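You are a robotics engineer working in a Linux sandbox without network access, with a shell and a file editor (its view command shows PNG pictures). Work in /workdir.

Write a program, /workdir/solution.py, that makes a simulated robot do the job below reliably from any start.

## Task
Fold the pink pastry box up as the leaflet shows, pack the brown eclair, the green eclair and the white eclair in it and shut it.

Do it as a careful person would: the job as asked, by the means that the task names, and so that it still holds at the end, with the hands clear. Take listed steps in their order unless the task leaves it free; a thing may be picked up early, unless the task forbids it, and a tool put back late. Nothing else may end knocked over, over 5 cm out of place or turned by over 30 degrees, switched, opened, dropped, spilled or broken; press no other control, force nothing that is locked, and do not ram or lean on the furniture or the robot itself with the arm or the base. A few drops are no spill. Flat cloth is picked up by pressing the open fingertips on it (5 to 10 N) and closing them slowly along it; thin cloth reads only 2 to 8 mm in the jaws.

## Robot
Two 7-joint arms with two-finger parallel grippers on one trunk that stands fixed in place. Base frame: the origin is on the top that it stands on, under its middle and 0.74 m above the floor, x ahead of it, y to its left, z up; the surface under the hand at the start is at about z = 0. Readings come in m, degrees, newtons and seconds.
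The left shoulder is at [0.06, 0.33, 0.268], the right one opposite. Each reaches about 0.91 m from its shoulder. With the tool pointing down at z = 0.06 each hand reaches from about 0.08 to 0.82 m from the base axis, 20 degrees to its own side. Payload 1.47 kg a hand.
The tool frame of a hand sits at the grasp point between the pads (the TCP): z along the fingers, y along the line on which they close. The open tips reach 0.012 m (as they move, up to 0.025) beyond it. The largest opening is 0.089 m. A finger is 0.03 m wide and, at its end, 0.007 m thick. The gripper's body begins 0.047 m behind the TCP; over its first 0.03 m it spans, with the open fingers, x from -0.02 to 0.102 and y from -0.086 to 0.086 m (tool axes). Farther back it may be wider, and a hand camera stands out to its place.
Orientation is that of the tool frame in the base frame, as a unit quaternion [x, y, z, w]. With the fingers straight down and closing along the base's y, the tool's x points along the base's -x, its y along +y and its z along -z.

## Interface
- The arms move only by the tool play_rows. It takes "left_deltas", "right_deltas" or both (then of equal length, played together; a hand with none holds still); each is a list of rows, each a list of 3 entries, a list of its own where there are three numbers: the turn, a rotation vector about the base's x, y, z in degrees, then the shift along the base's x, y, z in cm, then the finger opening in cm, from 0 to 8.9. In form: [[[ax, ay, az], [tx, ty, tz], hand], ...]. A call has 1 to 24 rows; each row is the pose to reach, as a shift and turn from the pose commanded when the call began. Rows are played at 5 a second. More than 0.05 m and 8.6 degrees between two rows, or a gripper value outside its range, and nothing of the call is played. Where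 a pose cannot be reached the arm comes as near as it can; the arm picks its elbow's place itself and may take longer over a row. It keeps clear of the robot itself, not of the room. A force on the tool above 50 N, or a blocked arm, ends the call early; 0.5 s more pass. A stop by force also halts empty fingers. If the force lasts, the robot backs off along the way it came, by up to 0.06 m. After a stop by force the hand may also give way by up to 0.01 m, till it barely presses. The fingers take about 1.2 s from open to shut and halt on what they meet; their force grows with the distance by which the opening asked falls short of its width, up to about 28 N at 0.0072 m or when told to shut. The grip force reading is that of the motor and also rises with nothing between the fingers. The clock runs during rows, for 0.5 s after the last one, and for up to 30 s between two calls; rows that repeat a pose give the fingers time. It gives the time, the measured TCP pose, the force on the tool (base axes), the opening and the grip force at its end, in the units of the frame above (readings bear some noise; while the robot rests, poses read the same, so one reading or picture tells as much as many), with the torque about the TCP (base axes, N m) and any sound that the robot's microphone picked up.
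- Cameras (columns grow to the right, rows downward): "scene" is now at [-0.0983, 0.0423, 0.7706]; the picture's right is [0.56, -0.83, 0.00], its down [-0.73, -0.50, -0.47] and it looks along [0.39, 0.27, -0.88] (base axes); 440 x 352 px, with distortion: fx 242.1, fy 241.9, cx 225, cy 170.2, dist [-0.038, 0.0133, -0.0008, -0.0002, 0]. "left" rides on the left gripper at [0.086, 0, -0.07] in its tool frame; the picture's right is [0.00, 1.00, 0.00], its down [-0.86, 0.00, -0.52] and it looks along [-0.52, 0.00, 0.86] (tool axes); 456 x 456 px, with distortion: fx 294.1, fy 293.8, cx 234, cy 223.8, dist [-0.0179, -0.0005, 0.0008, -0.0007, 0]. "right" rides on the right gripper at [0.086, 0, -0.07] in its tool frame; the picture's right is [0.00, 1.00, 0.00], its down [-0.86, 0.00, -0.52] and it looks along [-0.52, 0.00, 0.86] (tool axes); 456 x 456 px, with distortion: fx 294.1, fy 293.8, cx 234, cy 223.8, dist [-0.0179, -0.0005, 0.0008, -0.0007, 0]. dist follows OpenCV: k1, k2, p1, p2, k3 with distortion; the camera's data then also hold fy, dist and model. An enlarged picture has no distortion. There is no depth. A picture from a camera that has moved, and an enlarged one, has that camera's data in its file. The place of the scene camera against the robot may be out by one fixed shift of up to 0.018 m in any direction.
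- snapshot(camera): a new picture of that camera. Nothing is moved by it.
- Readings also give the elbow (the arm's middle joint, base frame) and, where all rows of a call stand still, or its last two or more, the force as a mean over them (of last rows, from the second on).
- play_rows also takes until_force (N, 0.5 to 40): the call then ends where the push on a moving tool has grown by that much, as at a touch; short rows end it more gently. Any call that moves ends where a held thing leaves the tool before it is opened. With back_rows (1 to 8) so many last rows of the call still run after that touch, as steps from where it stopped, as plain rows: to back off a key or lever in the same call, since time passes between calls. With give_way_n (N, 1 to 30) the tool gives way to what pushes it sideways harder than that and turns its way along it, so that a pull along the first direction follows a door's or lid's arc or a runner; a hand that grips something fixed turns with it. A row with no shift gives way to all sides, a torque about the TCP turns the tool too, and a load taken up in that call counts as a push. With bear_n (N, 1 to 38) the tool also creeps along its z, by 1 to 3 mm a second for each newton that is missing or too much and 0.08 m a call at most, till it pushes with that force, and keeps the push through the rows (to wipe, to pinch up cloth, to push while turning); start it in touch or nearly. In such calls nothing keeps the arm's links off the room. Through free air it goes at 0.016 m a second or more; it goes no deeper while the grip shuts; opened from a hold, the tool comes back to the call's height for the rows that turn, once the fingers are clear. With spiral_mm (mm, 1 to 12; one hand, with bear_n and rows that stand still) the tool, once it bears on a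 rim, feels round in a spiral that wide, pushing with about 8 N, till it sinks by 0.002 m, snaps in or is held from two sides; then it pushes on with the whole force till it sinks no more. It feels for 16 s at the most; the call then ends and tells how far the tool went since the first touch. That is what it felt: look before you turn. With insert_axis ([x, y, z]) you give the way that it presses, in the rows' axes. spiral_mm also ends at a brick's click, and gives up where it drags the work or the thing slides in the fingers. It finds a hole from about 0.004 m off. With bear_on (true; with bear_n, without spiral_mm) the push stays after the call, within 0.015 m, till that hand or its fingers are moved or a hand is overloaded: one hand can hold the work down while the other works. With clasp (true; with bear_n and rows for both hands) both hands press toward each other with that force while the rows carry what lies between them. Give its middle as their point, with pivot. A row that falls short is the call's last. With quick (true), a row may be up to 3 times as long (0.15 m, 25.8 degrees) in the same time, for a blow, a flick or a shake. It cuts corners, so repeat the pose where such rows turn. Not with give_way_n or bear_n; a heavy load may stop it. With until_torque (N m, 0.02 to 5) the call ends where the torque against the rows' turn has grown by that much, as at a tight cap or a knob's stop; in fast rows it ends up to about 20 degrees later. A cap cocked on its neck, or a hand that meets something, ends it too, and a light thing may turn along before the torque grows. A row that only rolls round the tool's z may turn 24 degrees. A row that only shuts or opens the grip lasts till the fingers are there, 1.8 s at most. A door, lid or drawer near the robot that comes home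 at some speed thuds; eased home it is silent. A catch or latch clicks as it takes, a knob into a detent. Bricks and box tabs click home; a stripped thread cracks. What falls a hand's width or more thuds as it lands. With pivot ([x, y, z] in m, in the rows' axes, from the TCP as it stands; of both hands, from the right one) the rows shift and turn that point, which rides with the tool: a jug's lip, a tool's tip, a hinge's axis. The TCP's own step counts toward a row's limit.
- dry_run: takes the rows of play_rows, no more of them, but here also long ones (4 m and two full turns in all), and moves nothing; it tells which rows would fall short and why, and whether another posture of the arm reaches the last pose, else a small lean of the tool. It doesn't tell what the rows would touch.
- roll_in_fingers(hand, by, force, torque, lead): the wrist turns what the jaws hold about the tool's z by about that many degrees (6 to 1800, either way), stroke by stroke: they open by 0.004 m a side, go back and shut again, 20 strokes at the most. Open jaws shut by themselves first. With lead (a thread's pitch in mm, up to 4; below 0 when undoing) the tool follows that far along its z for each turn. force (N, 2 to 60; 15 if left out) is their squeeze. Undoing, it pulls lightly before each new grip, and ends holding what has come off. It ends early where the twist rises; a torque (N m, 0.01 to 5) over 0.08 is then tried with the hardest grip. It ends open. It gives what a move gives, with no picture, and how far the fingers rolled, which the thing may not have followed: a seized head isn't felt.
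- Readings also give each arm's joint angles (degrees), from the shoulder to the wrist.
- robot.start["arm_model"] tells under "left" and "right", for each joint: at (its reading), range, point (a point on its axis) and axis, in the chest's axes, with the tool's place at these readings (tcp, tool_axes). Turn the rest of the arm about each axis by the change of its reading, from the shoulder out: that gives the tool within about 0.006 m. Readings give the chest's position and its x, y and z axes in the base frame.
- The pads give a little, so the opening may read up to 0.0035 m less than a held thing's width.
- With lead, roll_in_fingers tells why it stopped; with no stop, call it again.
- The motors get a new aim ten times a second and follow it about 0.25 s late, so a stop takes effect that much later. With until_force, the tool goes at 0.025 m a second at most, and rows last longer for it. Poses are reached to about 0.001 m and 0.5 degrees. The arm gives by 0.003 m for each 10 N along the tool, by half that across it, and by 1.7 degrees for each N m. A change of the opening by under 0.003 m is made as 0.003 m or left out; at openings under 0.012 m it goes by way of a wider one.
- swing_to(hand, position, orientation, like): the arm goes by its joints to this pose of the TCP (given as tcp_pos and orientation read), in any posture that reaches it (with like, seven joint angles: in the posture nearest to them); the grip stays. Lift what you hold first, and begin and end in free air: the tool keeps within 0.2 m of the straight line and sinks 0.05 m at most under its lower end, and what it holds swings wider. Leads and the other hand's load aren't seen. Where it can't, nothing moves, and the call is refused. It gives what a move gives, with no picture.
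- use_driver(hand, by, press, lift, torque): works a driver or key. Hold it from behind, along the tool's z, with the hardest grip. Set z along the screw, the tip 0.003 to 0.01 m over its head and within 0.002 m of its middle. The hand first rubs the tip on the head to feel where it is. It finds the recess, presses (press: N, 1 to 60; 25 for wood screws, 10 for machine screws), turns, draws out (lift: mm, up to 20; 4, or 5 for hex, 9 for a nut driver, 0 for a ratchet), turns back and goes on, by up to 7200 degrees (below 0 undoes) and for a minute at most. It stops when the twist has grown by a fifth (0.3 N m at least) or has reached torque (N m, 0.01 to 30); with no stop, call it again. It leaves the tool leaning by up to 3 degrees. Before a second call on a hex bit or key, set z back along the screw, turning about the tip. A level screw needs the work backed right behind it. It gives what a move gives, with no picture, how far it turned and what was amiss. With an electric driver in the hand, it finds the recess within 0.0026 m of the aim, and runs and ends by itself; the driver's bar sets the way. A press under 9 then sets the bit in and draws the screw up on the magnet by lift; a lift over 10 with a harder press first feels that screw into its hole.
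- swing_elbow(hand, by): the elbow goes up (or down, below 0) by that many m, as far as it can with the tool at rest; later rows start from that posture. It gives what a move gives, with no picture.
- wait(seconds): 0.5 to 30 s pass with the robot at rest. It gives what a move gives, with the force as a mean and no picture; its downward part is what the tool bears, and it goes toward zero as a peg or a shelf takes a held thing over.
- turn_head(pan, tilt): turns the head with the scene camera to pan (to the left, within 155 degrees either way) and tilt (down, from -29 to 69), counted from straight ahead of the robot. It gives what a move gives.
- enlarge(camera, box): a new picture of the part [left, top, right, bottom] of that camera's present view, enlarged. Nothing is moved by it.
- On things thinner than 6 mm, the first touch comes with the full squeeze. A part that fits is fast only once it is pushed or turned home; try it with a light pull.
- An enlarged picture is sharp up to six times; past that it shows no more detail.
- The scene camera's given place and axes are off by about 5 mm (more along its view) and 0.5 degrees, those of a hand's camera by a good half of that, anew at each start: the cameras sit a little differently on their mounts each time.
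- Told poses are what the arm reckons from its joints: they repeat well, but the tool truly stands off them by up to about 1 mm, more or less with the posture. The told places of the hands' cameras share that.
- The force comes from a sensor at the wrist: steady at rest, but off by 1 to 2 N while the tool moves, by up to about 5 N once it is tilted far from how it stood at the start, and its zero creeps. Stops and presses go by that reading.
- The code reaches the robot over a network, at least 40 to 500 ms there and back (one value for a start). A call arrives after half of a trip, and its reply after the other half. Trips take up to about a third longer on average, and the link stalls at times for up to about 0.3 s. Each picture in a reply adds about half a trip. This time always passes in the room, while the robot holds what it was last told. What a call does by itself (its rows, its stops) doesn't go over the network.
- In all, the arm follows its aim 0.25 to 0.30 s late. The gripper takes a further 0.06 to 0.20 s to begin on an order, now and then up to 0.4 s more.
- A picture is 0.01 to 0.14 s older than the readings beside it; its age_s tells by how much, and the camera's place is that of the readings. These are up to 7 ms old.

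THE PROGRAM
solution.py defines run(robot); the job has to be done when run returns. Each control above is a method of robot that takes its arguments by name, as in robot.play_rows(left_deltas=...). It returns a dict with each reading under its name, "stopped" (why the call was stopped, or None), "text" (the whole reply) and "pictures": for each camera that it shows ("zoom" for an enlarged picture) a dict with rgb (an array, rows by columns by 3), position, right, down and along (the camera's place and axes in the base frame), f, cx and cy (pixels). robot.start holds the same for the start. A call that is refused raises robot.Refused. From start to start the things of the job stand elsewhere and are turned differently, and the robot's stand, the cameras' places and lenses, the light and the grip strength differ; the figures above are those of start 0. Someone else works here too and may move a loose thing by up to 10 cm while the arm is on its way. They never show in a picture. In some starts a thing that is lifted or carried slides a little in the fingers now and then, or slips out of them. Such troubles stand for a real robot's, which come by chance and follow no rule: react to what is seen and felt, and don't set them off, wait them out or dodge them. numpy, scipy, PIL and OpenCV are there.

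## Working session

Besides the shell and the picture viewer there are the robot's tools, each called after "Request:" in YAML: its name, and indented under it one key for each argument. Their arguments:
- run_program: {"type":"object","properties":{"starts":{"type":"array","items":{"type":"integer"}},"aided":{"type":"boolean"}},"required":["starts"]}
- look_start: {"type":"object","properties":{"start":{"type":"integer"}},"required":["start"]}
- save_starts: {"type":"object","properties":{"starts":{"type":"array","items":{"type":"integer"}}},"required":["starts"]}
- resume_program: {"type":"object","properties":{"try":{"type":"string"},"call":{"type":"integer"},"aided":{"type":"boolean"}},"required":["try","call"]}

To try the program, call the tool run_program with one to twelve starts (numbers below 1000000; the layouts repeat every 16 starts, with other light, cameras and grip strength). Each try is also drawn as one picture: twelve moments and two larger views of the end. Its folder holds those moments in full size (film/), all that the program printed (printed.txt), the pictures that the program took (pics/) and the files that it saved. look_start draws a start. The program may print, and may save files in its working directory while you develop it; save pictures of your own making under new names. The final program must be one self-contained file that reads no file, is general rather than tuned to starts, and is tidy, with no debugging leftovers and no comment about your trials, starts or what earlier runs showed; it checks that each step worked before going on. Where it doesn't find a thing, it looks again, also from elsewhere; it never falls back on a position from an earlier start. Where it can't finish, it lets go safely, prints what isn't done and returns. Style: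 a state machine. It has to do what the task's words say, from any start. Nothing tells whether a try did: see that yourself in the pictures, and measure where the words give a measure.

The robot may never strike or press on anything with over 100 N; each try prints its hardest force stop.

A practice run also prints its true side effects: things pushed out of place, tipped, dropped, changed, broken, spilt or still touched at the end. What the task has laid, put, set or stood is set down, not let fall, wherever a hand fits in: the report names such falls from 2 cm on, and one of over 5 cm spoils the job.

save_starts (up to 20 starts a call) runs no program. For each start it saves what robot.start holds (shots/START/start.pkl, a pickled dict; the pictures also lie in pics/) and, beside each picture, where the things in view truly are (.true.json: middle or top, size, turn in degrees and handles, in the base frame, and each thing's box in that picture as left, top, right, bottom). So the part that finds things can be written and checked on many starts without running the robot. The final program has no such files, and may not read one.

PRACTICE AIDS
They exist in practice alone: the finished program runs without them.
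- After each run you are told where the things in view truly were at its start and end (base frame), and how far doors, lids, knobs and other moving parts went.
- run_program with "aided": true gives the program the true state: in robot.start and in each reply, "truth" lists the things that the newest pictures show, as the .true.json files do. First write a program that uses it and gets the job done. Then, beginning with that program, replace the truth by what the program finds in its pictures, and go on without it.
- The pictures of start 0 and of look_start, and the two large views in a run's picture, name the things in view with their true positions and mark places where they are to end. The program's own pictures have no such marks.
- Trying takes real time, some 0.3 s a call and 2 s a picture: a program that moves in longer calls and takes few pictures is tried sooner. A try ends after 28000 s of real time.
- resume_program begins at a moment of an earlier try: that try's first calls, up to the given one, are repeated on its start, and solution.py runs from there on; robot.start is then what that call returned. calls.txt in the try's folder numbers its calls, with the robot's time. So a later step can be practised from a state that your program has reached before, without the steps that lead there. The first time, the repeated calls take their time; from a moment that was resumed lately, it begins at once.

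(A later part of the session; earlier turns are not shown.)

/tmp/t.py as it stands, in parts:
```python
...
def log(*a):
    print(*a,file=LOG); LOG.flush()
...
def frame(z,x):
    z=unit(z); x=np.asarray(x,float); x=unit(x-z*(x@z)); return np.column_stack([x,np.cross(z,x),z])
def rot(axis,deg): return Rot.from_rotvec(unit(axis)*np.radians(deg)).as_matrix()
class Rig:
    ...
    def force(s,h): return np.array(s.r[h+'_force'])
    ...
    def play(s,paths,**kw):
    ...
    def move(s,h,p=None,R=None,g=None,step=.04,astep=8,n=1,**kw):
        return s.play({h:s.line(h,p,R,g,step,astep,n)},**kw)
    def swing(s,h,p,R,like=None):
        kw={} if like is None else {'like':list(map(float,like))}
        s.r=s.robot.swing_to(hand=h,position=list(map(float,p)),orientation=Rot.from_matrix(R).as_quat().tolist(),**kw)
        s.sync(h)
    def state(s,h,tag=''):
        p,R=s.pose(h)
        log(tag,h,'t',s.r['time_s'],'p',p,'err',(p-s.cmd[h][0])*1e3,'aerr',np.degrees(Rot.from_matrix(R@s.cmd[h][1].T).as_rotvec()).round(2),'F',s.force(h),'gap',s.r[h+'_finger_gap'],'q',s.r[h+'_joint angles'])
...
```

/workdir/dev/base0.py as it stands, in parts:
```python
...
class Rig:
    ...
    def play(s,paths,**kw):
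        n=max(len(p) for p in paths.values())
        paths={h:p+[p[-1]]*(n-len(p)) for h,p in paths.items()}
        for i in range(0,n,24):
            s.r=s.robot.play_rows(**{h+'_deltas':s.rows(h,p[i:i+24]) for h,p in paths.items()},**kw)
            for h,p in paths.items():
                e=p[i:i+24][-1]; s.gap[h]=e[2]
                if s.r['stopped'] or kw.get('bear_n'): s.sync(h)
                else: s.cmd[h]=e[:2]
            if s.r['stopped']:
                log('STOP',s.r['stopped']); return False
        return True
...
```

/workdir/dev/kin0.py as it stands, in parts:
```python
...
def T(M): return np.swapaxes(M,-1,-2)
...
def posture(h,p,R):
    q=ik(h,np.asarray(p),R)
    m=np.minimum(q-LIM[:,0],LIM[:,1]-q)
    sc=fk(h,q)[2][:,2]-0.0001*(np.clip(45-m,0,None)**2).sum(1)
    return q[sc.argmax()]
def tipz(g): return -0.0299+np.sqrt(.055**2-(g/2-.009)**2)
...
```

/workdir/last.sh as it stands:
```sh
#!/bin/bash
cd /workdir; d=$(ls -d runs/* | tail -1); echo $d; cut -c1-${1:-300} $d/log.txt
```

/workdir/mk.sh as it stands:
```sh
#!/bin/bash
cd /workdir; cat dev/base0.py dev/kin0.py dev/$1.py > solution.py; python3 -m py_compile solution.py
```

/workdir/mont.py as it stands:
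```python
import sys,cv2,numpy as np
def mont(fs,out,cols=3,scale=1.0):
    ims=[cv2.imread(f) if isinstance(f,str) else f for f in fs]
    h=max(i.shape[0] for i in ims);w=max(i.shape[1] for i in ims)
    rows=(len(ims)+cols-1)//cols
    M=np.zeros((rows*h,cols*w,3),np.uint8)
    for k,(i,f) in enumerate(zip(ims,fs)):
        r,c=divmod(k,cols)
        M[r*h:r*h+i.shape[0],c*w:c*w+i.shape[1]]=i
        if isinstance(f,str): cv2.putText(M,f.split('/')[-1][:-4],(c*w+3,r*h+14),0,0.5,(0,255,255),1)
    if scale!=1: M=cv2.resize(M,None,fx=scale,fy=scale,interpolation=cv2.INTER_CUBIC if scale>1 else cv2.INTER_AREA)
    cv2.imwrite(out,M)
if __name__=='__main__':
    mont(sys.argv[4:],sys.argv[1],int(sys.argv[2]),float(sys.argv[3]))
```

```bash
cd /workdir; ./last.sh; d=$(ls -d runs/* | tail -1); python3 mont.py view/m.png 3 1.1 $d/pics/*zoom.png
```

```text
runs/006_start1
 left t 6.0 p [0.4005 0.0599 0.2501] err [0. 0. 0.] aerr [0. 0. 0.] F [-0.1 -0.2  0. ] gap 0.0889 q [36.2, -7.6, 2.1, 121.6, 0.5, 65.9, 128.0]
 {'box': ([0.204, -0.129, 0.002], -20.0, 0), 'rlw': 0.0, 'rbe': 0.0, 'l': 0.0, 'bw': -0.0, 'rs': -0.0, 'lf': 0.0, 'llw': 0.0, 'rfe': -0.0, 'lbe': 0.0, 'fw': -0.0, 'ls': -0.0}
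 {'box': ([0.204, -0.129, 0.002], -20.0, 0), 'rlw': 0.0, 'rbe': 0.0, 'l': 0.0, 'bw': -0.0, 'rs': -0.0, 'lf': 0.0, 'llw': 0.0, 'rfe': -0.0, 'lbe': 0.0, 'fw': -0.0, 'ls': -0.0}
 {'box': ([0.204, -0.129, 0.002], -20.0, 0), 'rlw': 0.0, 'rbe': 0.0, 'l': 0.0, 'bw': -0.0, 'rs': -0.0, 'lf': 0.0, 'llw': 0.0, 'rfe': -0.0, 'lbe': 0.0, 'fw': -0.0, 'ls': -0.0}
 {'box': ([0.204, -0.129, 0.002], -20.0, 0), 'rlw': 0.0, 'rbe': 0.0, 'l': 0.0, 'bw': -0.0, 'rs': -0.0, 'lf': 0.0, 'llw': 0.0, 'rfe': -0.0, 'lbe': 0.0, 'fw': -0.0, 'ls': -0.0}
 {'box': ([0.204, -0.129, 0.002], -20.0, 0), 'rlw': 0.0, 'rbe': 0.0, 'l': 0.0, 'bw': -0.0, 'rs': -0.0, 'lf': 0.0, 'llw': 0.0, 'rfe': -0.0, 'lbe': 0.0, 'fw': -0.0, 'ls': -0.0}
STOP stopped in row 18 (left hand): the force on the tool changed by as much as was asked; the commanded pose now lies on the row's line, as far along as the tool got
x 0 tipz mm -0.05844499841648962 [-0.3 -0.2  0.2] [-26.2, 22.0, 70.4, 147.9, 137.9, -31.6, -99.9]
STOP stopped in row 18 (left hand): the force on the tool changed by as much as was asked; the commanded pose now lies on the row's line, as far along as the tool got
x 5 tipz mm 0.5402036406733195 [ 0.2 -0.2  0.1] [-16.5, 23.8, 65.4, 146.1, 134.6, -36.5, -91.9]
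STOP stopped in row 17 (left hand): the force on the tool changed by as much as was asked; the commanded pose now lies on the row's line, as far along as the tool got
x 15 tipz mm 1.1906295561074782 [ 0.2 -0.1 -0.1] [-2.1, 31.6, 58.1, 140.4, 130.0, -48.6, -82.7]
STOP stopped in row 16 (left hand): the force on the tool changed by as much as was asked; the commanded pose now lies on the row's line, as far along as the tool got
x 30 tipz mm 2.4085765774036587 [ 0.5 -1.1  0.2] [12.6, 43.9, 50.1, 130.1, 128.3, -65.0, -75.8]
STOP stopped in row 15 (left hand): the force on the tool changed by as much as was asked; the commanded pose now lies on the row's line, as far along as the tool got
x 45 tipz mm 3.652673168782882 [ 0.5 -1.5  0.2] [23.1, 55.8, 43.6, 118.9, 128.9, -79.3, -73.9]
STOP stopped in row 17 (left hand): the force on the tool changed by as much as was asked; the commanded pose now lies on the row's line, as far along as the tool got
y -5 tipz mm 1.4275121866844445 [0.1 0.  0.3] [-28.3, 29.0, 70.2, 143.9, 138.0, -37.2, -103.2]
STOP stopped in row 14 (left hand): the force on the tool changed by as much as was asked; the commanded pose now lies on the row's line, as far along as the tool got
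y -15 tipz mm 4.1780794862731065 [0.9 0.2 0.9] [-29.2, 41.9, 67.8, 134.8, 139.6, -48.8, -110.4]
STOP stopped in row 10 (left hand): the force on the tool changed by as much as was asked; the commanded pose now lies on the row's line, as far along as the tool got
y -30 tipz mm 7.585264085651216 [2.1 0.1 1.5] [-26.9, 57.2, 64.0, 121.0, 143.0, -63.8, -118.0]
STOP stopped in row 7 (left hand): the force on the tool changed by as much as was asked; the commanded pose now lies on the row's line, as far along as the tool got
y -45 tipz mm 10.784327701394082 [ 2.7 -0.2  2.2] [-23.9, 70.4, 60.8, 107.1, 147.1, -77.4, -123.8]
```

View /workdir/view/m.png

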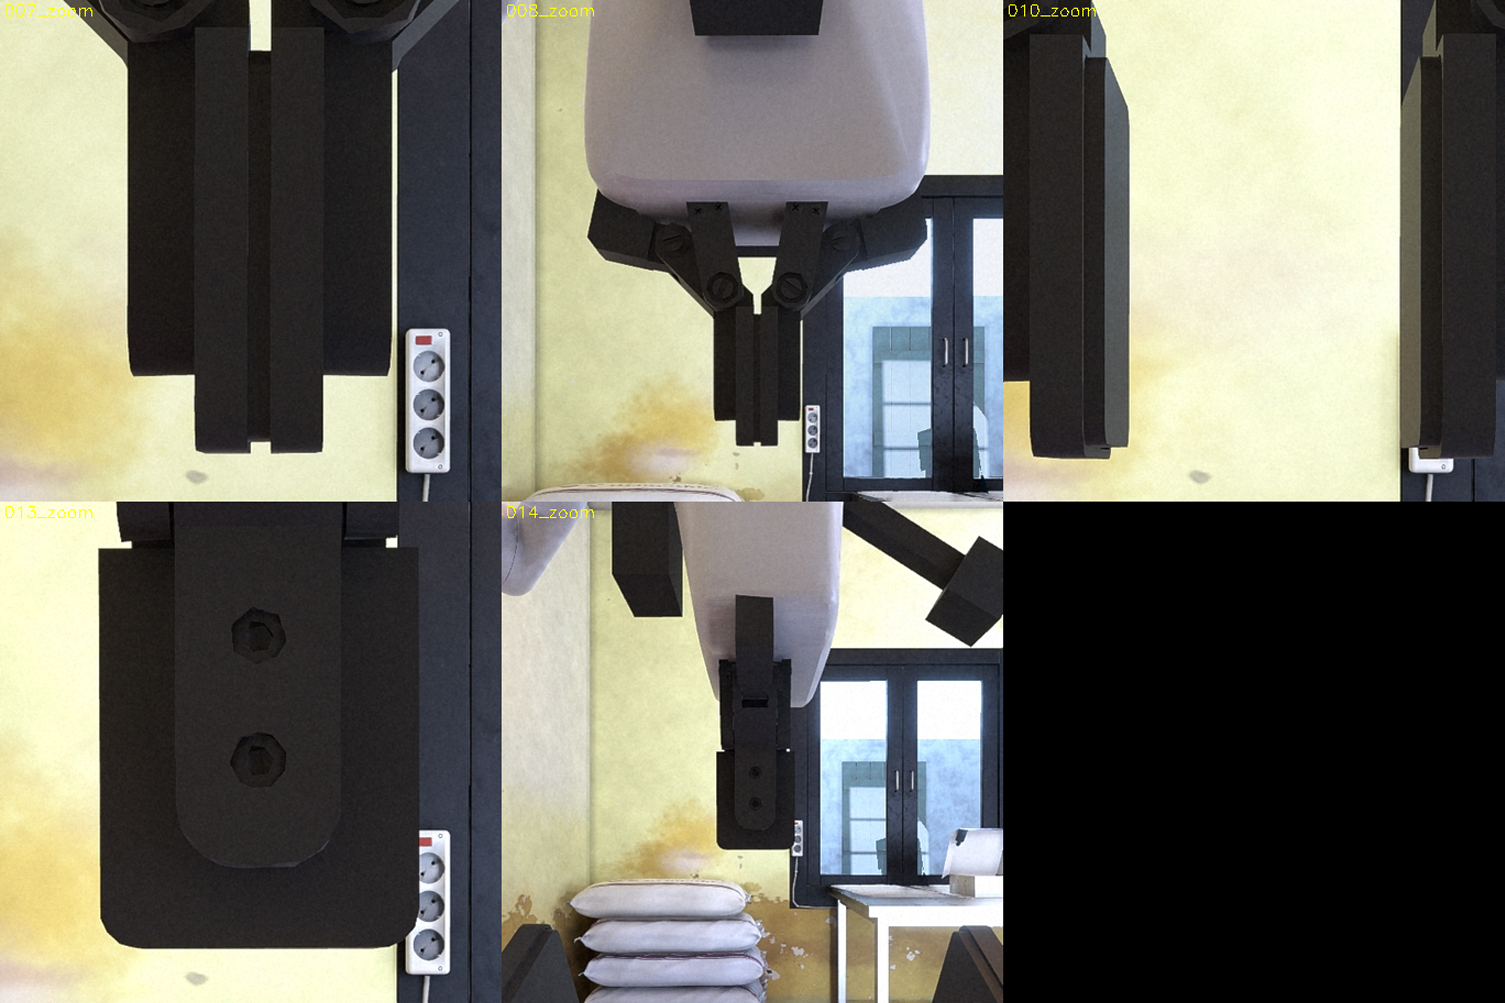

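```bash
cd /workdir; cat >> dev/kin0.py <<'E'
class Box:
    def __init__(s,c,yaw): s.c=np.array([c[0],c[1],0.]); s.R=rot([0,0,1],yaw); s.yaw=yaw
    def P(s,x,y,z): return s.c+s.R@np.array([x,y,z])
    def D(s,x,y,z): return s.R@np.array([x,y,z],float)
def tr(g,keys,tag='',**kw):
    r=g.robot.snapshot(camera=kw.get('cam','scene')) if 'box' not in kw else g.robot.enlarge(camera='scene',box=kw['box'])
    out={}
    for t in r['truth']:
        n=t['name']
        if n=='pink pastry box': out['box']=(t['centre'],t['yaw'],t['tilt'])
        elif n.startswith('pink') and 'now' in t and abs(t['now'])>.4: out[''.join(w[0] for w in n.split()[3:])]=t['now']
    log(tag,out,'FL',g.force('left'),'FR',g.force('right')); return out
E
cat > dev/e3.py <<'E'
def run(robot):
    g=Rig(robot); B=Box([.2043,-.1293],-19.7)
    robot.turn_head(pan=-15,tilt=62)
    Z=[140,100,300,240]
    # left holds
    RL=frame(B.D(.25,-.35,-1),B.D(-1,1,0)); pl=B.P(-.03,.03,.003)-RL@[0.015,0,tipz(0)]
    g.swing('left',pl+[0,0,.12],RL,posture('left',pl,RL));g.state('left')
    g.move('left',pl+[0,0,.012],RL,g=0,n=8);g.state('left')
    g.move('left',pl-[0,0,.005],step=.001,until_force=2);g.state('left')
    g.move('left',g.cmd['left'][0]-[0,0,.003]);g.state('left')
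    gap=.04
    RR=frame([0,0,-1],B.D(1,0,0)); off=RR@[-.015,0,tipz(gap)]
    y=-.035
    pr=B.P(.133,y,0)-off
    g.swing('right',pr+[0,0,.15],RR,posture('right',pr,RR));g.state('right')
    g.move('right',pr+[0,0,.008],RR,g=gap,n=8);g.state('right')
    g.move('right',pr-[0,0,.005],step=.001,until_force=2);g.state('right')
    dz=g.cmd['right'][0][2]-pr[2]
    at=lambda x,z:B.P(x,y,z+dz)-off
    g.move('right',at(.133,.0004),RR)
    g.move('right',at(.122,.0004),step=.001,until_force=2);g.state('right')
    xe=(B.R.T@(g.cmd['right'][0]+off-B.c))[0];log('edge',xe,dz)
    L=.051;x0=xe-L
    tr(g,'','touch',box=Z)
    path=[(at(x0+(L-.0008)*np.cos(a),.0004+L*np.sin(a)),RR,gap) for a in np.radians(np.arange(0,31,3))]
    g.play({'right':path});tr(g,'','30',box=Z)
    path=[(at(x0+(L-.0008)*np.cos(a),.0004+L*np.sin(a)),RR,gap) for a in np.radians(np.arange(30,61,3))]
    g.play({'right':path});tr(g,'','60',box=Z)
    g.move('right',at(x0+.06,.03),step=.005);tr(g,'','rel',box=Z)
    g.r=robot.wait(seconds=10);tr(g,'','wait',box=Z)
    g.move('right',at(x0+.06,.008),step=.01)
    g.move('right',at(x0+.002,.035),step=.004);tr(g,'','90',box=Z)
    g.move('right',at(x0+.06,.03),step=.005);tr(g,'','rel',box=Z)
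    g.move('right',at(x0-.02,.035),step=.004);tr(g,'','120',box=Z)
    g.move('right',at(x0+.06,.035),step=.005);tr(g,'','rel',box=Z)
    g.r=robot.wait(seconds=20);tr(g,'','wait',box=Z)
    g.move('right',at(x0-.02,.035),step=.004);tr(g,'','120',box=Z)
    g.r=robot.wait(seconds=10)
    g.move('right',at(x0+.06,.035),step=.005);tr(g,'','rel',box=Z)
E
./mk.sh e3
```

```text
(no output)
```

Request:
run_program:
  starts: [1]
  aided: true

```text
start 1: the program ran to its end; ended at 111 s after 35 calls; force stops 0; side effects: sus box is still touched; picture: runs/007_start1/film.png
truly, at the start (base frame, m): pink pastry box middle [0.204, -0.129, 0.002], turned -20.0 degrees; eclair middle [0.161, -0.476, 0.017], turned -180.0 degrees; pink pastry box inside top [0.205, -0.128, 0.003], turned -20.0 degrees; eclair middle [0.095, -0.48, 0.017], turned -177.0 degrees; eclair middle [0.029, -0.484, 0.017], turned -174.0 degrees; pink pastry box right back ear middle [0.332, -0.075, 0.002], turned to 0.0 degrees (shut 90.0, open 0.0); pink pastry box right lid wing middle [0.354, 0.016, 0.002], turned to 0.0 degrees (shut 90.0, open 0.0); pink pastry box right side middle [0.301, -0.164, 0.002], turned to -0.0 degrees (shut 90.0, open 0.0); pink pastry box lid middle [0.267, 0.044, 0.002], turned to 0.0 degrees (shut 90.0, open 0.0); pink pastry box back wall middle [0.236, -0.04, 0.002], turned to -0.0 degrees (shut 90.0, open 0.0); pink pastry box lid flap middle [0.296, 0.124, 0.002], turned to 0.0 degrees (shut 90.0, open 0.0); pink pastry box right front ear middle [0.268, -0.253, 0.002], turned to -0.0 degrees (shut 90.0, open 0.0); eclair tray middle [0.095, -0.48, 0.005], turned -177.0 degrees; pink pastry box left lid wing middle [0.182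, 0.078, 0.002], turned to 0.0 degrees (shut 90.0, open 0.0); pink pastry box front wall middle [0.172, -0.219, 0.002], turned to -0.0 degrees (shut 90.0, open 0.0); pink pastry box left back ear middle [0.14, -0.006, 0.002], turned to 0.0 degrees (shut 90.0, open 0.0)
truly, at the end (base frame, m): pink pastry box middle [0.203, -0.129, 0.002], turned -20.0 degrees; pink pastry box inside top [0.204, -0.127, 0.003], turned -20.0 degrees; eclair middle [0.029, -0.484, 0.017], turned -174.0 degrees; pink pastry box back wall middle [0.236, -0.04, 0.002], turned to 0.0 degrees (shut 90.0, open 0.0); pink pastry box right side middle [0.299, -0.164, 0.002], turned to 0.4 degrees (shut 90.0, open 0.0); pink pastry box left side middle [0.107, -0.094, 0.002], turned to 0.0 degrees (shut 90.0, open 0.0); pink pastry box right front ear middle [0.266, -0.253, 0.002], turned to -0.0 degrees (shut 90.0, open 0.0); pink pastry box left back ear middle [0.14, -0.005, 0.002], turned to 0.0 degrees (shut 90.0, open 0.0); pink pastry box front wall middle [0.171, -0.218, 0.002], turned to -0.0 degrees (shut 90.0, open 0.0); pink pastry box right back ear middle [0.331, -0.075, 0.002], turned to 0.0 degrees (shut 90.0, open 0.0); pink pastry box left front ear middle [0.075, -0.183, 0.002], turned to -0.0 degrees (shut 90.0, open 0.0); pink pastry box wall top middle [0.161, -0.245, 0.002], turned to -0.0 degrees (shut 90.0, open 0.0); pink pastry box lid middle [0.267, 0.044, 0.002], turned to -0.0 degrees (shut 90.0, open 0.0); pink pastry box inner wall middle [0.151, -0.272, 0.002], turned to 0.0 degrees (shut 90.0, open 0.0); pink pastry box right lid wing middle [0.353, 0.016, 0.002], turned to -0.0 degrees (shut 90.0, open 0.0); pink pastry box lid flap middle [0.296, 0.124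, 0.002], turned to 0.0 degrees (shut 90.0, open 0.0)
truly, parts that move: pink pastry box right back ear turns from 90 (shut) to 0 (open) degrees: 0 at the start, 0 to 0 on the way, 0 at the end; pink pastry box right lid wing turns from 90 (shut) to 0 (open) degrees: 0 at the start, 0 to 0 on the way, -0 at the end; pink pastry box right side turns from 90 (shut) to 0 (open) degrees: -0 at the start, -0 to 0.5 on the way, 0.4 at the end; pink pastry box lid turns from 90 (shut) to 0 (open) degrees: 0 at the start, 0 to 0 on the way, -0 at the end; pink pastry box back wall turns from 90 (shut) to 0 (open) degrees: -0 at the start, -0 to -0 on the way, 0 at the end; pink pastry box lid flap turns from 90 (shut) to 0 (open) degrees: 0 at the start, 0 to 0 on the way, 0 at the end; pink pastry box right front ear turns from 90 (shut) to 0 (open) degrees: -0 at the start, -0 to -0 on the way, -0 at the end; pink pastry box left lid wing turns from 90 (shut) to 0 (open) degrees: 0 at the start, 0 to 0 on the way, 0 at the end
```

```bash
cd /workdir; ./last.sh 230; d=$(ls -d runs/* | tail -1); python3 mont.py view/m.png 4 1 $d/pics/*zoom.png
```

```text
runs/007_start1
 left t 8.4 p [ 0.19   -0.0943  0.1514] err [0. 0. 0.] aerr [0. 0. 0.] F [-1.1  0.2 -0.6] gap 0.0889 q [32.6, -13.1, 43.4, 150.2, 26.5, 17.5, 169.5]
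 left t 11.2 p [ 0.1896 -0.0932  0.0425] err [-0.2183  0.7965 -0.7082] aerr [ 0.06 -0.26 -0.04] F [-1.2  0.3 -1.1] gap 0.0 q [-66.6, -14.8, 151.1, 143.9, 78.8, 1.9, 124.4]
STOP stopped in row 15 (left hand): the force on the tool changed by as much as was asked; the commanded pose now lies on the row's line, as far along as the tool got
 left t 14.9 p [ 0.1896 -0.0935  0.0312] err [0. 0. 0.] aerr [0. 0. 0.] F [-0.9  0.1  0.3] gap 0.0 q [-61.8, -18.6, 146.1, 141.7, 88.4, 5.1, 116.5]
 left t 15.9 p [ 0.1897 -0.0935  0.0307] err [0.1 0.  2.5] aerr [-0.27  0.04  0.08] F [-1.8  2.3  7.9] gap 0.0 q [-61.9, -18.7, 146.1, 141.6, 89.2, 5.2, 115.9]
 right t 21.5 p [ 0.3313 -0.2118  0.1741] err [0. 0. 0.] aerr [0. 0. 0.] F [-0.3 -0.2  0.4] gap 0.0889 q [-62.8, 16.2, 97.5, 127.7, 160.5, -56.2, -114.0]
 right t 23.9 p [ 0.3322 -0.2128  0.0315] err [ 0.3607 -0.6584 -0.4888] aerr [ 0.23 -0.04  0.25] F [-0.4  0.2  0.1] gap 0.0399 q [-27.7, 27.7, 63.6, 137.8, 136.6, -37.2, -90.6]
STOP stopped in row 10 (right hand): the force on the tool changed by as much as was asked; the commanded pose now lies on the row's line, as far along as the tool got
 right t 26.5 p [ 0.332  -0.2129  0.0244] err [0. 0. 0.] aerr [0. 0. 0.] F [-0.2  0.1  0.8] gap 0.0399 q [-26.0, 28.3, 61.9, 138.1, 135.1, -36.2, -89.0]
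STOP stopped in row 9 (right hand): the force on the tool changed by as much as was asked; the commanded pose now lies on the row's line, as far along as the tool got
 right t 30.0 p [ 0.3261 -0.2098  0.0244] err [0. 0. 0.] aerr [0. 0. 0.] F [-0.1 -0.1  0.3] gap 0.0399 q [-25.5, 27.5, 62.3, 139.1, 135.4, -35.6, -88.0]
edge 0.12680728066116434 0.0004112256587700813
touch {'box': ([0.203, -0.129, 0.002], -20.0, 0)} FL [-1.6  0.2  0.4] FR [-0.1 -0.1  0.3]
30 {'box': ([0.203, -0.129, 0.002], -20.0, 0), 'rs': 0.5} FL [-1.1  0.4  0.2] FR [-0.1  0.1  0.2]
60 {'box': ([0.203, -0.129, 0.002], -20.0, 0), 'rs': 0.5} FL [-1.2  0.3  0. ] FR [-0.2  0.   0. ]
rel {'box': ([0.203, -0.129, 0.002], -20.0, 0), 'rs': 0.5} FL [-1.   0.4  0. ] FR [-0.4  0.2  0. ]
wait {'box': ([0.203, -0.129, 0.002], -20.0, 0), 'rs': 0.5} FL [-0.9  0.2  0. ] FR [-0.5  0.3  0. ]
90 {'box': ([0.203, -0.129, 0.002], -20.0, 0), 'rs': 0.5} FL [-1.   0.2  0. ] FR [-0.2  0.2  0.2]
rel {'box': ([0.203, -0.129, 0.002], -20.0, 0), 'rs': 0.5} FL [-1.1  0.1 -0.1] FR [-0.2  0.1  0.2]
120 {'box': ([0.203, -0.129, 0.002], -20.0, 0), 'rs': 0.5} FL [-1.   0.  -0.1] FR [-0.3  0.   0.3]
rel {'box': ([0.203, -0.129, 0.002], -20.0, 0), 'rs': 0.5} FL [-1.1  0.2 -0.1] FR [-0.2  0.3  0.5]
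wait {'box': ([0.203, -0.129, 0.002], -20.0, 0)} FL [-1.  0.  0.] FR [0.  0.4 0.1]
120 {'box': ([0.203, -0.129, 0.002], -20.0, 0)} FL [-1.2 -0.1  0. ] FR [ 0.   0.1 -0.1]
rel {'box': ([0.203, -0.129, 0.002], -20.0, 0)} FL [-1.2 -0.1 -0.1] FR [-0.1  0.1 -0.1]
```

View /workdir/view/m.png

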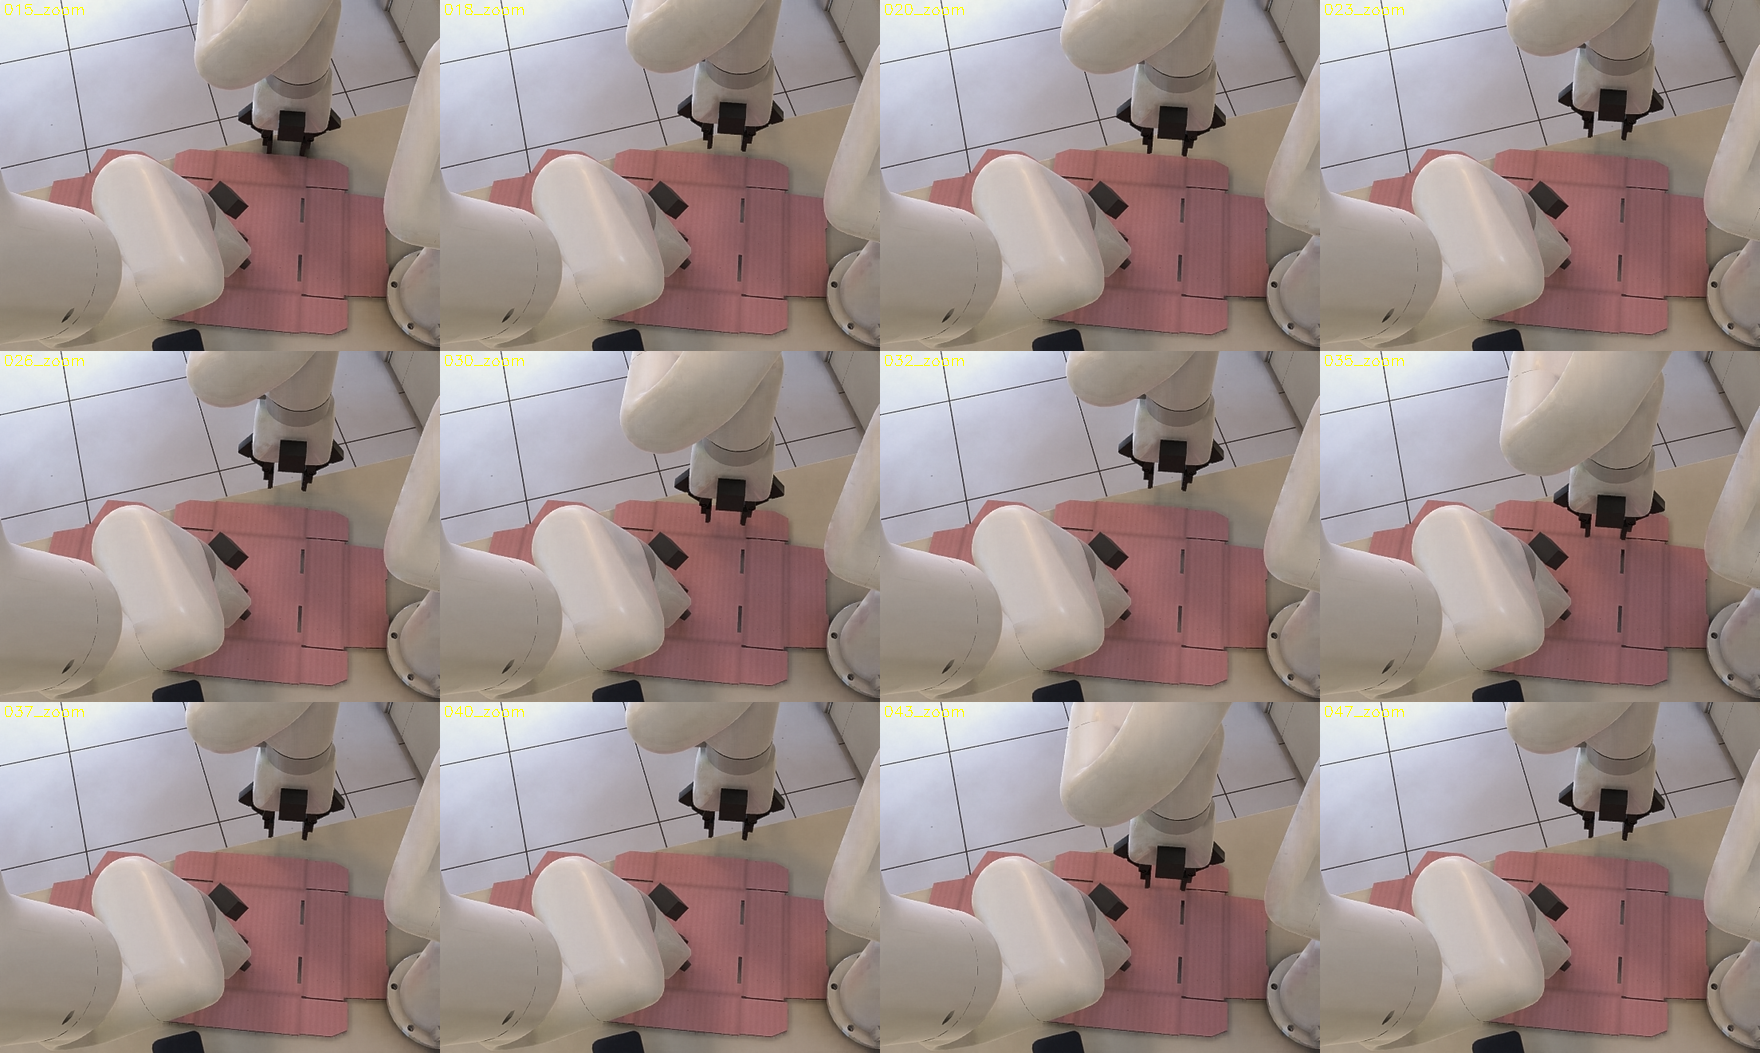

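```bash
cd /workdir; python3 - <<'E'
s=open('dev/e3.py').read()
s=s.replace("g.move('left',g.cmd['left'][0]-[0,0,.003]);g.state('left')","g.move('left',n=6,bear_n=15,bear_on=True);g.state('left')")
s=s.replace("    path=[(at(x0+(L-.0008)*np.cos(a),.0004+L*np.sin(a)),RR,gap) for a in np.radians(np.arange(0,31,3))]","    g.move('right',at(xe-.0015,.0004));tr(g,'','press',box=Z);g.state('right')\n    path=[(at(x0+(L-.0015)*np.cos(a),.0004+L*np.sin(a)),RR,gap) for a in np.radians(np.arange(0,31,2))]")
s=s.replace("g.state('left')","pass").replace("g.state('right')","pass",3)
open('dev/e3.py','w').write(s)
s=open('dev/base0.py').read()
s=s.replace("log('STOP',s.r['stopped']); return False","'as much as was asked' in s.r['stopped'] or log('STOP',s.r['stopped']); return False")
open('dev/base0.py','w').write(s)
E
./mk.sh e3
```

```text
(no output)
```

Request:
run_program:
  starts: [1]
  aided: true

```text
start 1: the program ran to its end; ended at 115 s after 37 calls; force stops 0; side effects: sus box is still touched; picture: runs/008_start1/film.png
truly, at the start (base frame, m): pink pastry box middle [0.204, -0.129, 0.002], turned -20.0 degrees; eclair middle [0.161, -0.476, 0.017], turned -180.0 degrees; pink pastry box inside top [0.205, -0.128, 0.003], turned -20.0 degrees; eclair middle [0.095, -0.48, 0.017], turned -177.0 degrees; eclair middle [0.029, -0.484, 0.017], turned -174.0 degrees; pink pastry box right back ear middle [0.332, -0.075, 0.002], turned to 0.0 degrees (shut 90.0, open 0.0); pink pastry box right lid wing middle [0.354, 0.016, 0.002], turned to 0.0 degrees (shut 90.0, open 0.0); pink pastry box right side middle [0.301, -0.164, 0.002], turned to -0.0 degrees (shut 90.0, open 0.0); pink pastry box lid middle [0.267, 0.044, 0.002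], turned to 0.0 degrees (shut 90.0, open 0.0); pink pastry box back wall middle [0.236, -0.04, 0.002], turned to -0.0 degrees (shut 90.0, open 0.0); pink pastry box lid flap middle [0.296, 0.124, 0.002], turned to 0.0 degrees (shut 90.0, open 0.0); pink pastry box right front ear middle [0.268, -0.253, 0.002], turned to -0.0 degrees (shut 90.0, open 0.0); eclair tray middle [0.095, -0.48, 0.005], turned -177.0 degrees; pink pastry box left lid wing middle [0.182, 0.078, 0.002], turned to 0.0 degrees (shut 90.0, open 0.0); pink pastry box front wall middle [0.172, -0.219, 0.002], turned to -0.0 degrees (shut 90.0, open 0.0); pink pastry box left back ear middle [0.14, -0.006, 0.002], turned to 0.0 degrees (shut 90.0, open 0.0)
truly, at the end (base frame, m): pink pastry box middle [0.205, -0.133, 0.002], turned -20.0 degrees; pink pastry box inside top [0.206, -0.131, 0.003], turned -20.0 degrees; eclair middle [0.029, -0.484, 0.017], turned -174.0 degrees; pink pastry box back wall middle [0.237, -0.044, 0.002], turned to 0.1 degrees (shut 90.0, open 0.0); pink pastry box right side middle [0.301, -0.168, 0.002], turned to 0.0 degrees (shut 90.0, open 0.0); pink pastry box left side middle [0.109, -0.098, 0.002], turned to 0.1 degrees (shut 90.0, open 0.0); pink pastry box right front ear middle [0.269, -0.257, 0.002], turned to -0.0 degrees (shut 90.0, open 0.0); pink pastry box left back ear middle [0.141, -0.009, 0.002], turned to 0.1 degrees (shut 90.0, open 0.0); pink pastry box front wall middle [0.173, -0.222, 0.002], turned to -0.0 degrees (shut 90.0, open 0.0); pink pastry box right back ear middle [0.333, -0.079, 0.002], turned to 0.1 degrees (shut 90.0, open 0.0); pink pastry box left front ear middle [0.077, -0.187, 0.002], turned to -0.0 degrees (shut 90.0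, open 0.0); pink pastry box wall top middle [0.163, -0.249, 0.002], turned to -0.0 degrees (shut 90.0, open 0.0); pink pastry box lid middle [0.268, 0.041, 0.002], turned to -0.1 degrees (shut 90.0, open 0.0); pink pastry box inner wall middle [0.153, -0.276, 0.002], turned to -0.0 degrees (shut 90.0, open 0.0); pink pastry box right lid wing middle [0.354, 0.012, 0.002], turned to -0.0 degrees (shut 90.0, open 0.0); pink pastry box lid flap middle [0.297, 0.12, 0.002], turned to 0.0 degrees (shut 90.0, open 0.0)
truly, parts that move: pink pastry box right back ear turns from 90 (shut) to 0 (open) degrees: 0 at the start, 0 to 0.1 on the way, 0.1 at the end; pink pastry box right lid wing turns from 90 (shut) to 0 (open) degrees: 0 at the start, 0 to 0 on the way, -0 at the end; pink pastry box right side turns from 90 (shut) to 0 (open) degrees: -0 at the start, -0 to 0.3 on the way, 0 at the end; pink pastry box lid turns from 90 (shut) to 0 (open) degrees: 0 at the start, -0.1 to 0 on the way, -0.1 at the end; pink pastry box back wall turns from 90 (shut) to 0 (open) degrees: -0 at the start, -0 to 0.1 on the way, 0.1 at the end; pink pastry box lid flap turns from 90 (shut) to 0 (open) degrees: 0 at the start, 0 to 0 on the way, 0 at the end; pink pastry box right front ear turns from 90 (shut) to 0 (open) degrees: -0 at the start, -0 to -0 on the way, -0 at the end; pink pastry box left lid wing turns from 90 (shut) to 0 (open) degrees: 0 at the start, 0 to 0 on the way, 0 at the end
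```

```bash
cd /workdir; ./last.sh 230
```

```text
runs/008_start1
 right t 30.8 p [ 0.328  -0.2108  0.0245] err [0. 0. 0.] aerr [0. 0. 0.] F [ 0.1 -0.2  0.2] gap 0.0403 q [-25.1, 27.8, 61.8, 138.5, 135.6, -36.1, -88.3]
edge 0.12893316995473028 0.0004112256587700813
touch {'box': ([0.205, -0.132, 0.002], -20.0, 0)} FL [-2.4  4.3 14.6] FR [ 0.1 -0.2  0.2]
press {'box': ([0.205, -0.132, 0.002], -20.0, 0)} FL [-2.2  3.9 14.5] FR [ 2.  -0.9  0.1]
 right t 32.1 p [ 0.3279 -0.2107  0.0246] err [ 1.3017 -0.435  -0.2   ] aerr [-0.02 -0.11  0.  ] F [ 2.  -0.9  0.1] gap 0.0403 q [-25.1, 27.6, 61.8, 138.6, 135.6, -36.0, -88.2]
30 {'box': ([0.205, -0.132, 0.002], -20.0, 0)} FL [-2.5  3.5 14.1] FR [-0.4  0.   0.1]
60 {'box': ([0.205, -0.132, 0.002], -20.0, 0)} FL [-2.6  3.8 14.1] FR [0. 0. 0.]
rel {'box': ([0.205, -0.132, 0.002], -20.0, 0)} FL [-2.5  3.6 14. ] FR [-0.1  0.2  0.1]
wait {'box': ([0.205, -0.132, 0.002], -20.0, 0)} FL [-2.3  3.3 13.7] FR [-0.3  0.1 -0.2]
90 {'box': ([0.205, -0.132, 0.002], -20.0, 0)} FL [-2.6  4.3 14.5] FR [-0.1  0.1  0.4]
rel {'box': ([0.205, -0.132, 0.002], -20.0, 0)} FL [-2.5  4.  14.2] FR [-0.2  0.   0.1]
120 {'box': ([0.205, -0.132, 0.002], -20.0, 0)} FL [-2.3  4.  14.1] FR [-0.1  0.   0.1]
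rel {'box': ([0.205, -0.132, 0.002], -20.0, 0)} FL [-2.4  4.  14.2] FR [-0.2  0.3  0.1]
wait {'box': ([0.205, -0.133, 0.002], -20.0, 0)} FL [-2.1  3.  13.6] FR [-0.1  0.1  0.1]
120 {'box': ([0.205, -0.133, 0.002], -20.0, 0)} FL [-2.7  2.7 13.4] FR [ 0.   0.2 -0.1]
rel {'box': ([0.205, -0.133, 0.002], -20.0, 0)} FL [-2.8  3.1 16.5] FR [-0.1  0.2  0.1]
```

```bash
cd /workdir; cat > dev/e4.py <<'E'
def run(robot):
    g=Rig(robot); B=Box([.2043,-.1293],-19.7)
    robot.turn_head(pan=-15,tilt=62)
    Z=[170,90,290,190]
    RL=frame(B.D(0,0,-1),B.D(-1,1,0)); pl=B.P(-.03,.05,.003)-RL@[0.0,0,tipz(0.03)]
    g.swing('left',pl+[0,0,.12],RL,posture('left',pl,RL))
    g.move('left',pl+[0,0,.008],RL,g=0.03,n=8)
    g.move('left',pl-[0,0,.005],step=.001,until_force=2)
    g.move('left',g.cmd['left'][0]+[.05,0,0],step=.004,bear_n=6,bear_on=True);g.state('left')
    o=tr(g,'','drag');B=Box(o['box'][0],o['box'][1])
    gap=.04;y=0.01
    RR=frame(B.D(-1,0,-1),B.D(1,0,0))@rot([0,0,1],180); off=RR@[.015,0,tipz(gap)]
    at=lambda x,z:B.P(x,y,z)-off
    pr=at(.14,-.004)
    g.swing('right',pr+[0,0,.15],RR,posture('right',pr,RR));g.state('right')
    g.move('right',pr,RR,g=gap,n=8)
    r=.04
    def pol(a,d=.0015):
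        a=np.radians(a);return at(.0765+r*np.cos(a)+d*np.sin(a),.0015+r*np.sin(a)-d*np.cos(a))
    g.move('right',pol(-5));g.r=robot.wait(seconds=1);tr(g,'','under',box=Z)
    cur=-5
    for a in(3,8,15,-5,30,-5,60,0,75,90,20,20,110,40,125,60,60):
        n=int(abs(a-cur)/4)+2
        g.play({'right':[(pol(t),RR,gap) for t in np.linspace(cur,a,n)]})
        g.r=robot.wait(seconds=1 if a!=cur else 20);cur=a;tr(g,'',a,box=Z)
    tr(g,'',box=[0,0,30,30])
E
./mk.sh e4
```

```text
(no output)
```

Request:
run_program:
  starts: [1]
  aided: true

```text
start 1: the program ran to its end; ended at 151 s after 63 calls; force stops 0; side effects: sus box is still touched; sus box back is still touched; picture: runs/009_start1/film.png
truly, at the start (base frame, m): pink pastry box middle [0.204, -0.129, 0.002], turned -20.0 degrees; eclair middle [0.161, -0.476, 0.017], turned -180.0 degrees; pink pastry box inside top [0.205, -0.128, 0.003], turned -20.0 degrees; eclair middle [0.095, -0.48, 0.017], turned -177.0 degrees; eclair middle [0.029, -0.484, 0.017], turned -174.0 degrees; pink pastry box right back ear middle [0.332, -0.075, 0.002], turned to 0.0 degrees (shut 90.0, open 0.0); pink pastry box right lid wing middle [0.354, 0.016, 0.002], turned to 0.0 degrees (shut 90.0, open 0.0); pink pastry box right side middle [0.301, -0.164, 0.002], turned to -0.0 degrees (shut 90.0, open 0.0); pink pastry box lid middle [0.267, 0.044, 0.002], turned to 0.0 degrees (shut 90.0, open 0.0); pink pastry box back wall middle [0.236, -0.04, 0.002], turned to -0.0 degrees (shut 90.0, open 0.0); pink pastry box lid flap middle [0.296, 0.124, 0.002], turned to 0.0 degrees (shut 90.0, open 0.0); pink pastry box right front ear middle [0.268, -0.253, 0.002], turned to -0.0 degrees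 (shut 90.0, open 0.0); eclair tray middle [0.095, -0.48, 0.005], turned -177.0 degrees; pink pastry box left lid wing middle [0.182, 0.078, 0.002], turned to 0.0 degrees (shut 90.0, open 0.0); pink pastry box front wall middle [0.172, -0.219, 0.002], turned to -0.0 degrees (shut 90.0, open 0.0); pink pastry box left back ear middle [0.14, -0.006, 0.002], turned to 0.0 degrees (shut 90.0, open 0.0)
truly, at the end (base frame, m): pink pastry box middle [0.227, -0.134, 0.002], turned -21.0 degrees; pink pastry box inside top [0.228, -0.133, 0.003], turned -21.0 degrees; eclair middle [0.029, -0.484, 0.017], turned -174.0 degrees; pink pastry box back wall middle [0.261, -0.046, 0.002], turned to 0.0 degrees (shut 90.0, open 0.0); pink pastry box right side middle [0.309, -0.166, 0.025], turned to 64.0 degrees (shut 90.0, open 0.0); pink pastry box right back ear middle [0.343, -0.078, 0.024], turned to 0.1 degrees (shut 90.0, open 0.0); pink pastry box left back ear middle [0.165, -0.01, 0.002], turned to 0.1 degrees (shut 90.0, open 0.0); pink pastry box left side middle [0.132, -0.098, 0.002], turned to 0.1 degrees (shut 90.0, open 0.0); pink pastry box right front ear middle [0.275, -0.254, 0.024], turned to -0.0 degrees (shut 90.0, open 0.0); pink pastry box lid middle [0.293, 0.038, 0.002], turned to -0.0 degrees (shut 90.0, open 0.0); pink pastry box left lid wing middle [0.209, 0.073, 0.002], turned to 0.1 degrees (shut 90.0, open 0.0); pink pastry box front wall middle [0.193, -0.223, 0.002], turned to -0.0 degrees (shut 90.0, open 0.0); pink pastry box right lid wing middle [0.379, 0.008, 0.002], turned to 0.0 degrees (shut 90.0, open 0.0); pink pastry box left front ear middle [0.098, -0.187, 0.002], turned to -0.0 degrees (shut 90.0, open 0.0); pink pastry box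 wall top middle [0.183, -0.25, 0.002], turned to -0.0 degrees (shut 90.0, open 0.0); pink pastry box lid flap middle [0.323, 0.117, 0.002], turned to -0.0 degrees (shut 90.0, open 0.0)
truly, parts that move: pink pastry box right back ear turns from 90 (shut) to 0 (open) degrees: 0 at the start, 0 to 0.1 on the way, 0.1 at the end; pink pastry box right lid wing turns from 90 (shut) to 0 (open) degrees: 0 at the start, 0 to 0 on the way, 0 at the end; pink pastry box right side turns from 90 (shut) to 0 (open) degrees: -0 at the start, -0 to 115.3 on the way, 64 at the end; pink pastry box lid turns from 90 (shut) to 0 (open) degrees: 0 at the start, 0 to 0 on the way, -0 at the end; pink pastry box back wall turns from 90 (shut) to 0 (open) degrees: -0 at the start, -0 to -0 on the way, 0 at the end; pink pastry box lid flap turns from 90 (shut) to 0 (open) degrees: 0 at the start, 0 to 0 on the way, -0 at the end; pink pastry box right front ear turns from 90 (shut) to 0 (open) degrees: -0 at the start, -0 to -0 on the way, -0 at the end; pink pastry box left lid wing turns from 90 (shut) to 0 (open) degrees: 0 at the start, 0 to 0.1 on the way, 0.1 at the end
```

```bash
cd /workdir; ./last.sh 230
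```

```text
runs/009_start1
 left t 13.1 p [ 0.2433 -0.0726  0.0276] err [0. 0. 0.] aerr [0. 0. 0.] F [-1.4  0.6  4. ] gap 0.0304 q [8.3, 29.3, 55.8, 132.1, -41.0, 38.1, -150.0]
drag {'box': ([0.233, -0.136, 0.002], -20.0, 0)} FL [-1.4  0.6  4. ] FR [0.  0.1 0. ]
 right t 19.0 p [ 0.3941 -0.184   0.1522] err [0. 0. 0.] aerr [0. 0. 0.] F [-0.2  0.5  0.2] gap 0.0889 q [-35.8, 24.4, 50.6, 113.6, 7.5, 87.5, -144.7]
under {'box': ([0.233, -0.136, 0.002], -20.0, 0)} FL [-0.9  0.9  6. ] FR [20.1 -7.  -6.4]
3 {'box': ([0.23, -0.135, 0.002], -20.0, 0), 'rs': 1.4} FL [-2.7  1.5  6.7] FR [ 8.8 -3.5  1.1]
8 {'box': ([0.228, -0.135, 0.002], -21.0, 0), 'rs': 4.9} FL [-2.9  1.2  4.9] FR [ 7.1 -3.   0.5]
15 {'box': ([0.227, -0.134, 0.002], -21.0, 0), 'rs': 9.7} FL [-3.1  1.5  5. ] FR [ 6.  -2.2 -0.5]
-5 {'box': ([0.227, -0.134, 0.002], -21.0, 0)} FL [-2.1  1.8  6.6] FR [ 3.7 -2.7  3.4]
30 {'box': ([0.227, -0.134, 0.002], -21.0, 0), 'rs': 25.3} FL [-2.1  1.   4.7] FR [ 3.2 -1.5 -1.9]
-5 {'box': ([0.227, -0.134, 0.002], -21.0, 0), 'rs': 10.6} FL [-1.6  1.4  6.4] FR [ 2.3 -2.4  4. ]
60 {'box': ([0.227, -0.134, 0.002], -21.0, 0), 'rs': 50.6} FL [-1.9  1.1  6.4] FR [ 3.6 -1.  -0.6]
0 {'box': ([0.227, -0.134, 0.002], -21.0, 0), 'rs': 25.4} FL [-1.8  0.8  6.1] FR [ 2.8 -2.5  4.8]
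75 {'box': ([0.227, -0.134, 0.002], -21.0, 0), 'rs': 64.5} FL [-2.   0.9  5.9] FR [ 3.4 -1.5  0.5]
90 {'box': ([0.227, -0.134, 0.002], -21.0, 0), 'rs': 79.7} FL [-2.   0.9  6. ] FR [ 3.3 -0.7  1.6]
20 {'box': ([0.227, -0.134, 0.002], -21.0, 0), 'rs': 42.1} FL [-1.8  0.6  6. ] FR [1.4 0.5 4.3]
20 {'box': ([0.227, -0.134, 0.002], -21.0, 0), 'rs': 42.1} FL [-1.6  0.2  5.7] FR [1.4 0.5 4.2]
110 {'box': ([0.227, -0.134, 0.002], -21.0, 0), 'rs': 99.6} FL [-1.7  0.1  5.7] FR [ 2.7 -0.3  2.3]
40 {'box': ([0.227, -0.134, 0.002], -21.0, 0), 'rs': 53.9} FL [-1.6  0.   5.9] FR [-0.1  0.5 -0.1]
125 {'box': ([0.227, -0.134, 0.002], -21.0, 0), 'rs': 115.3} FL [-1.5  0.   5.7] FR [ 1.9 -0.1  2.4]
60 {'box': ([0.227, -0.134, 0.002], -21.0, 0), 'rs': 64.0} FL [-1.5  0.1  5.8] FR [-0.1  0.4  0. ]
60 {'box': ([0.227, -0.134, 0.002], -21.0, 0), 'rs': 64.0} FL [-1.5 -0.2  5.9] FR [-0.1  0.2  0.1]
 {'box': ([0.227, -0.134, 0.002], -21.0, 0), 'rs': 64.0} FL [-1.5 -0.2  5.9] FR [-0.1  0.2  0.1]
```

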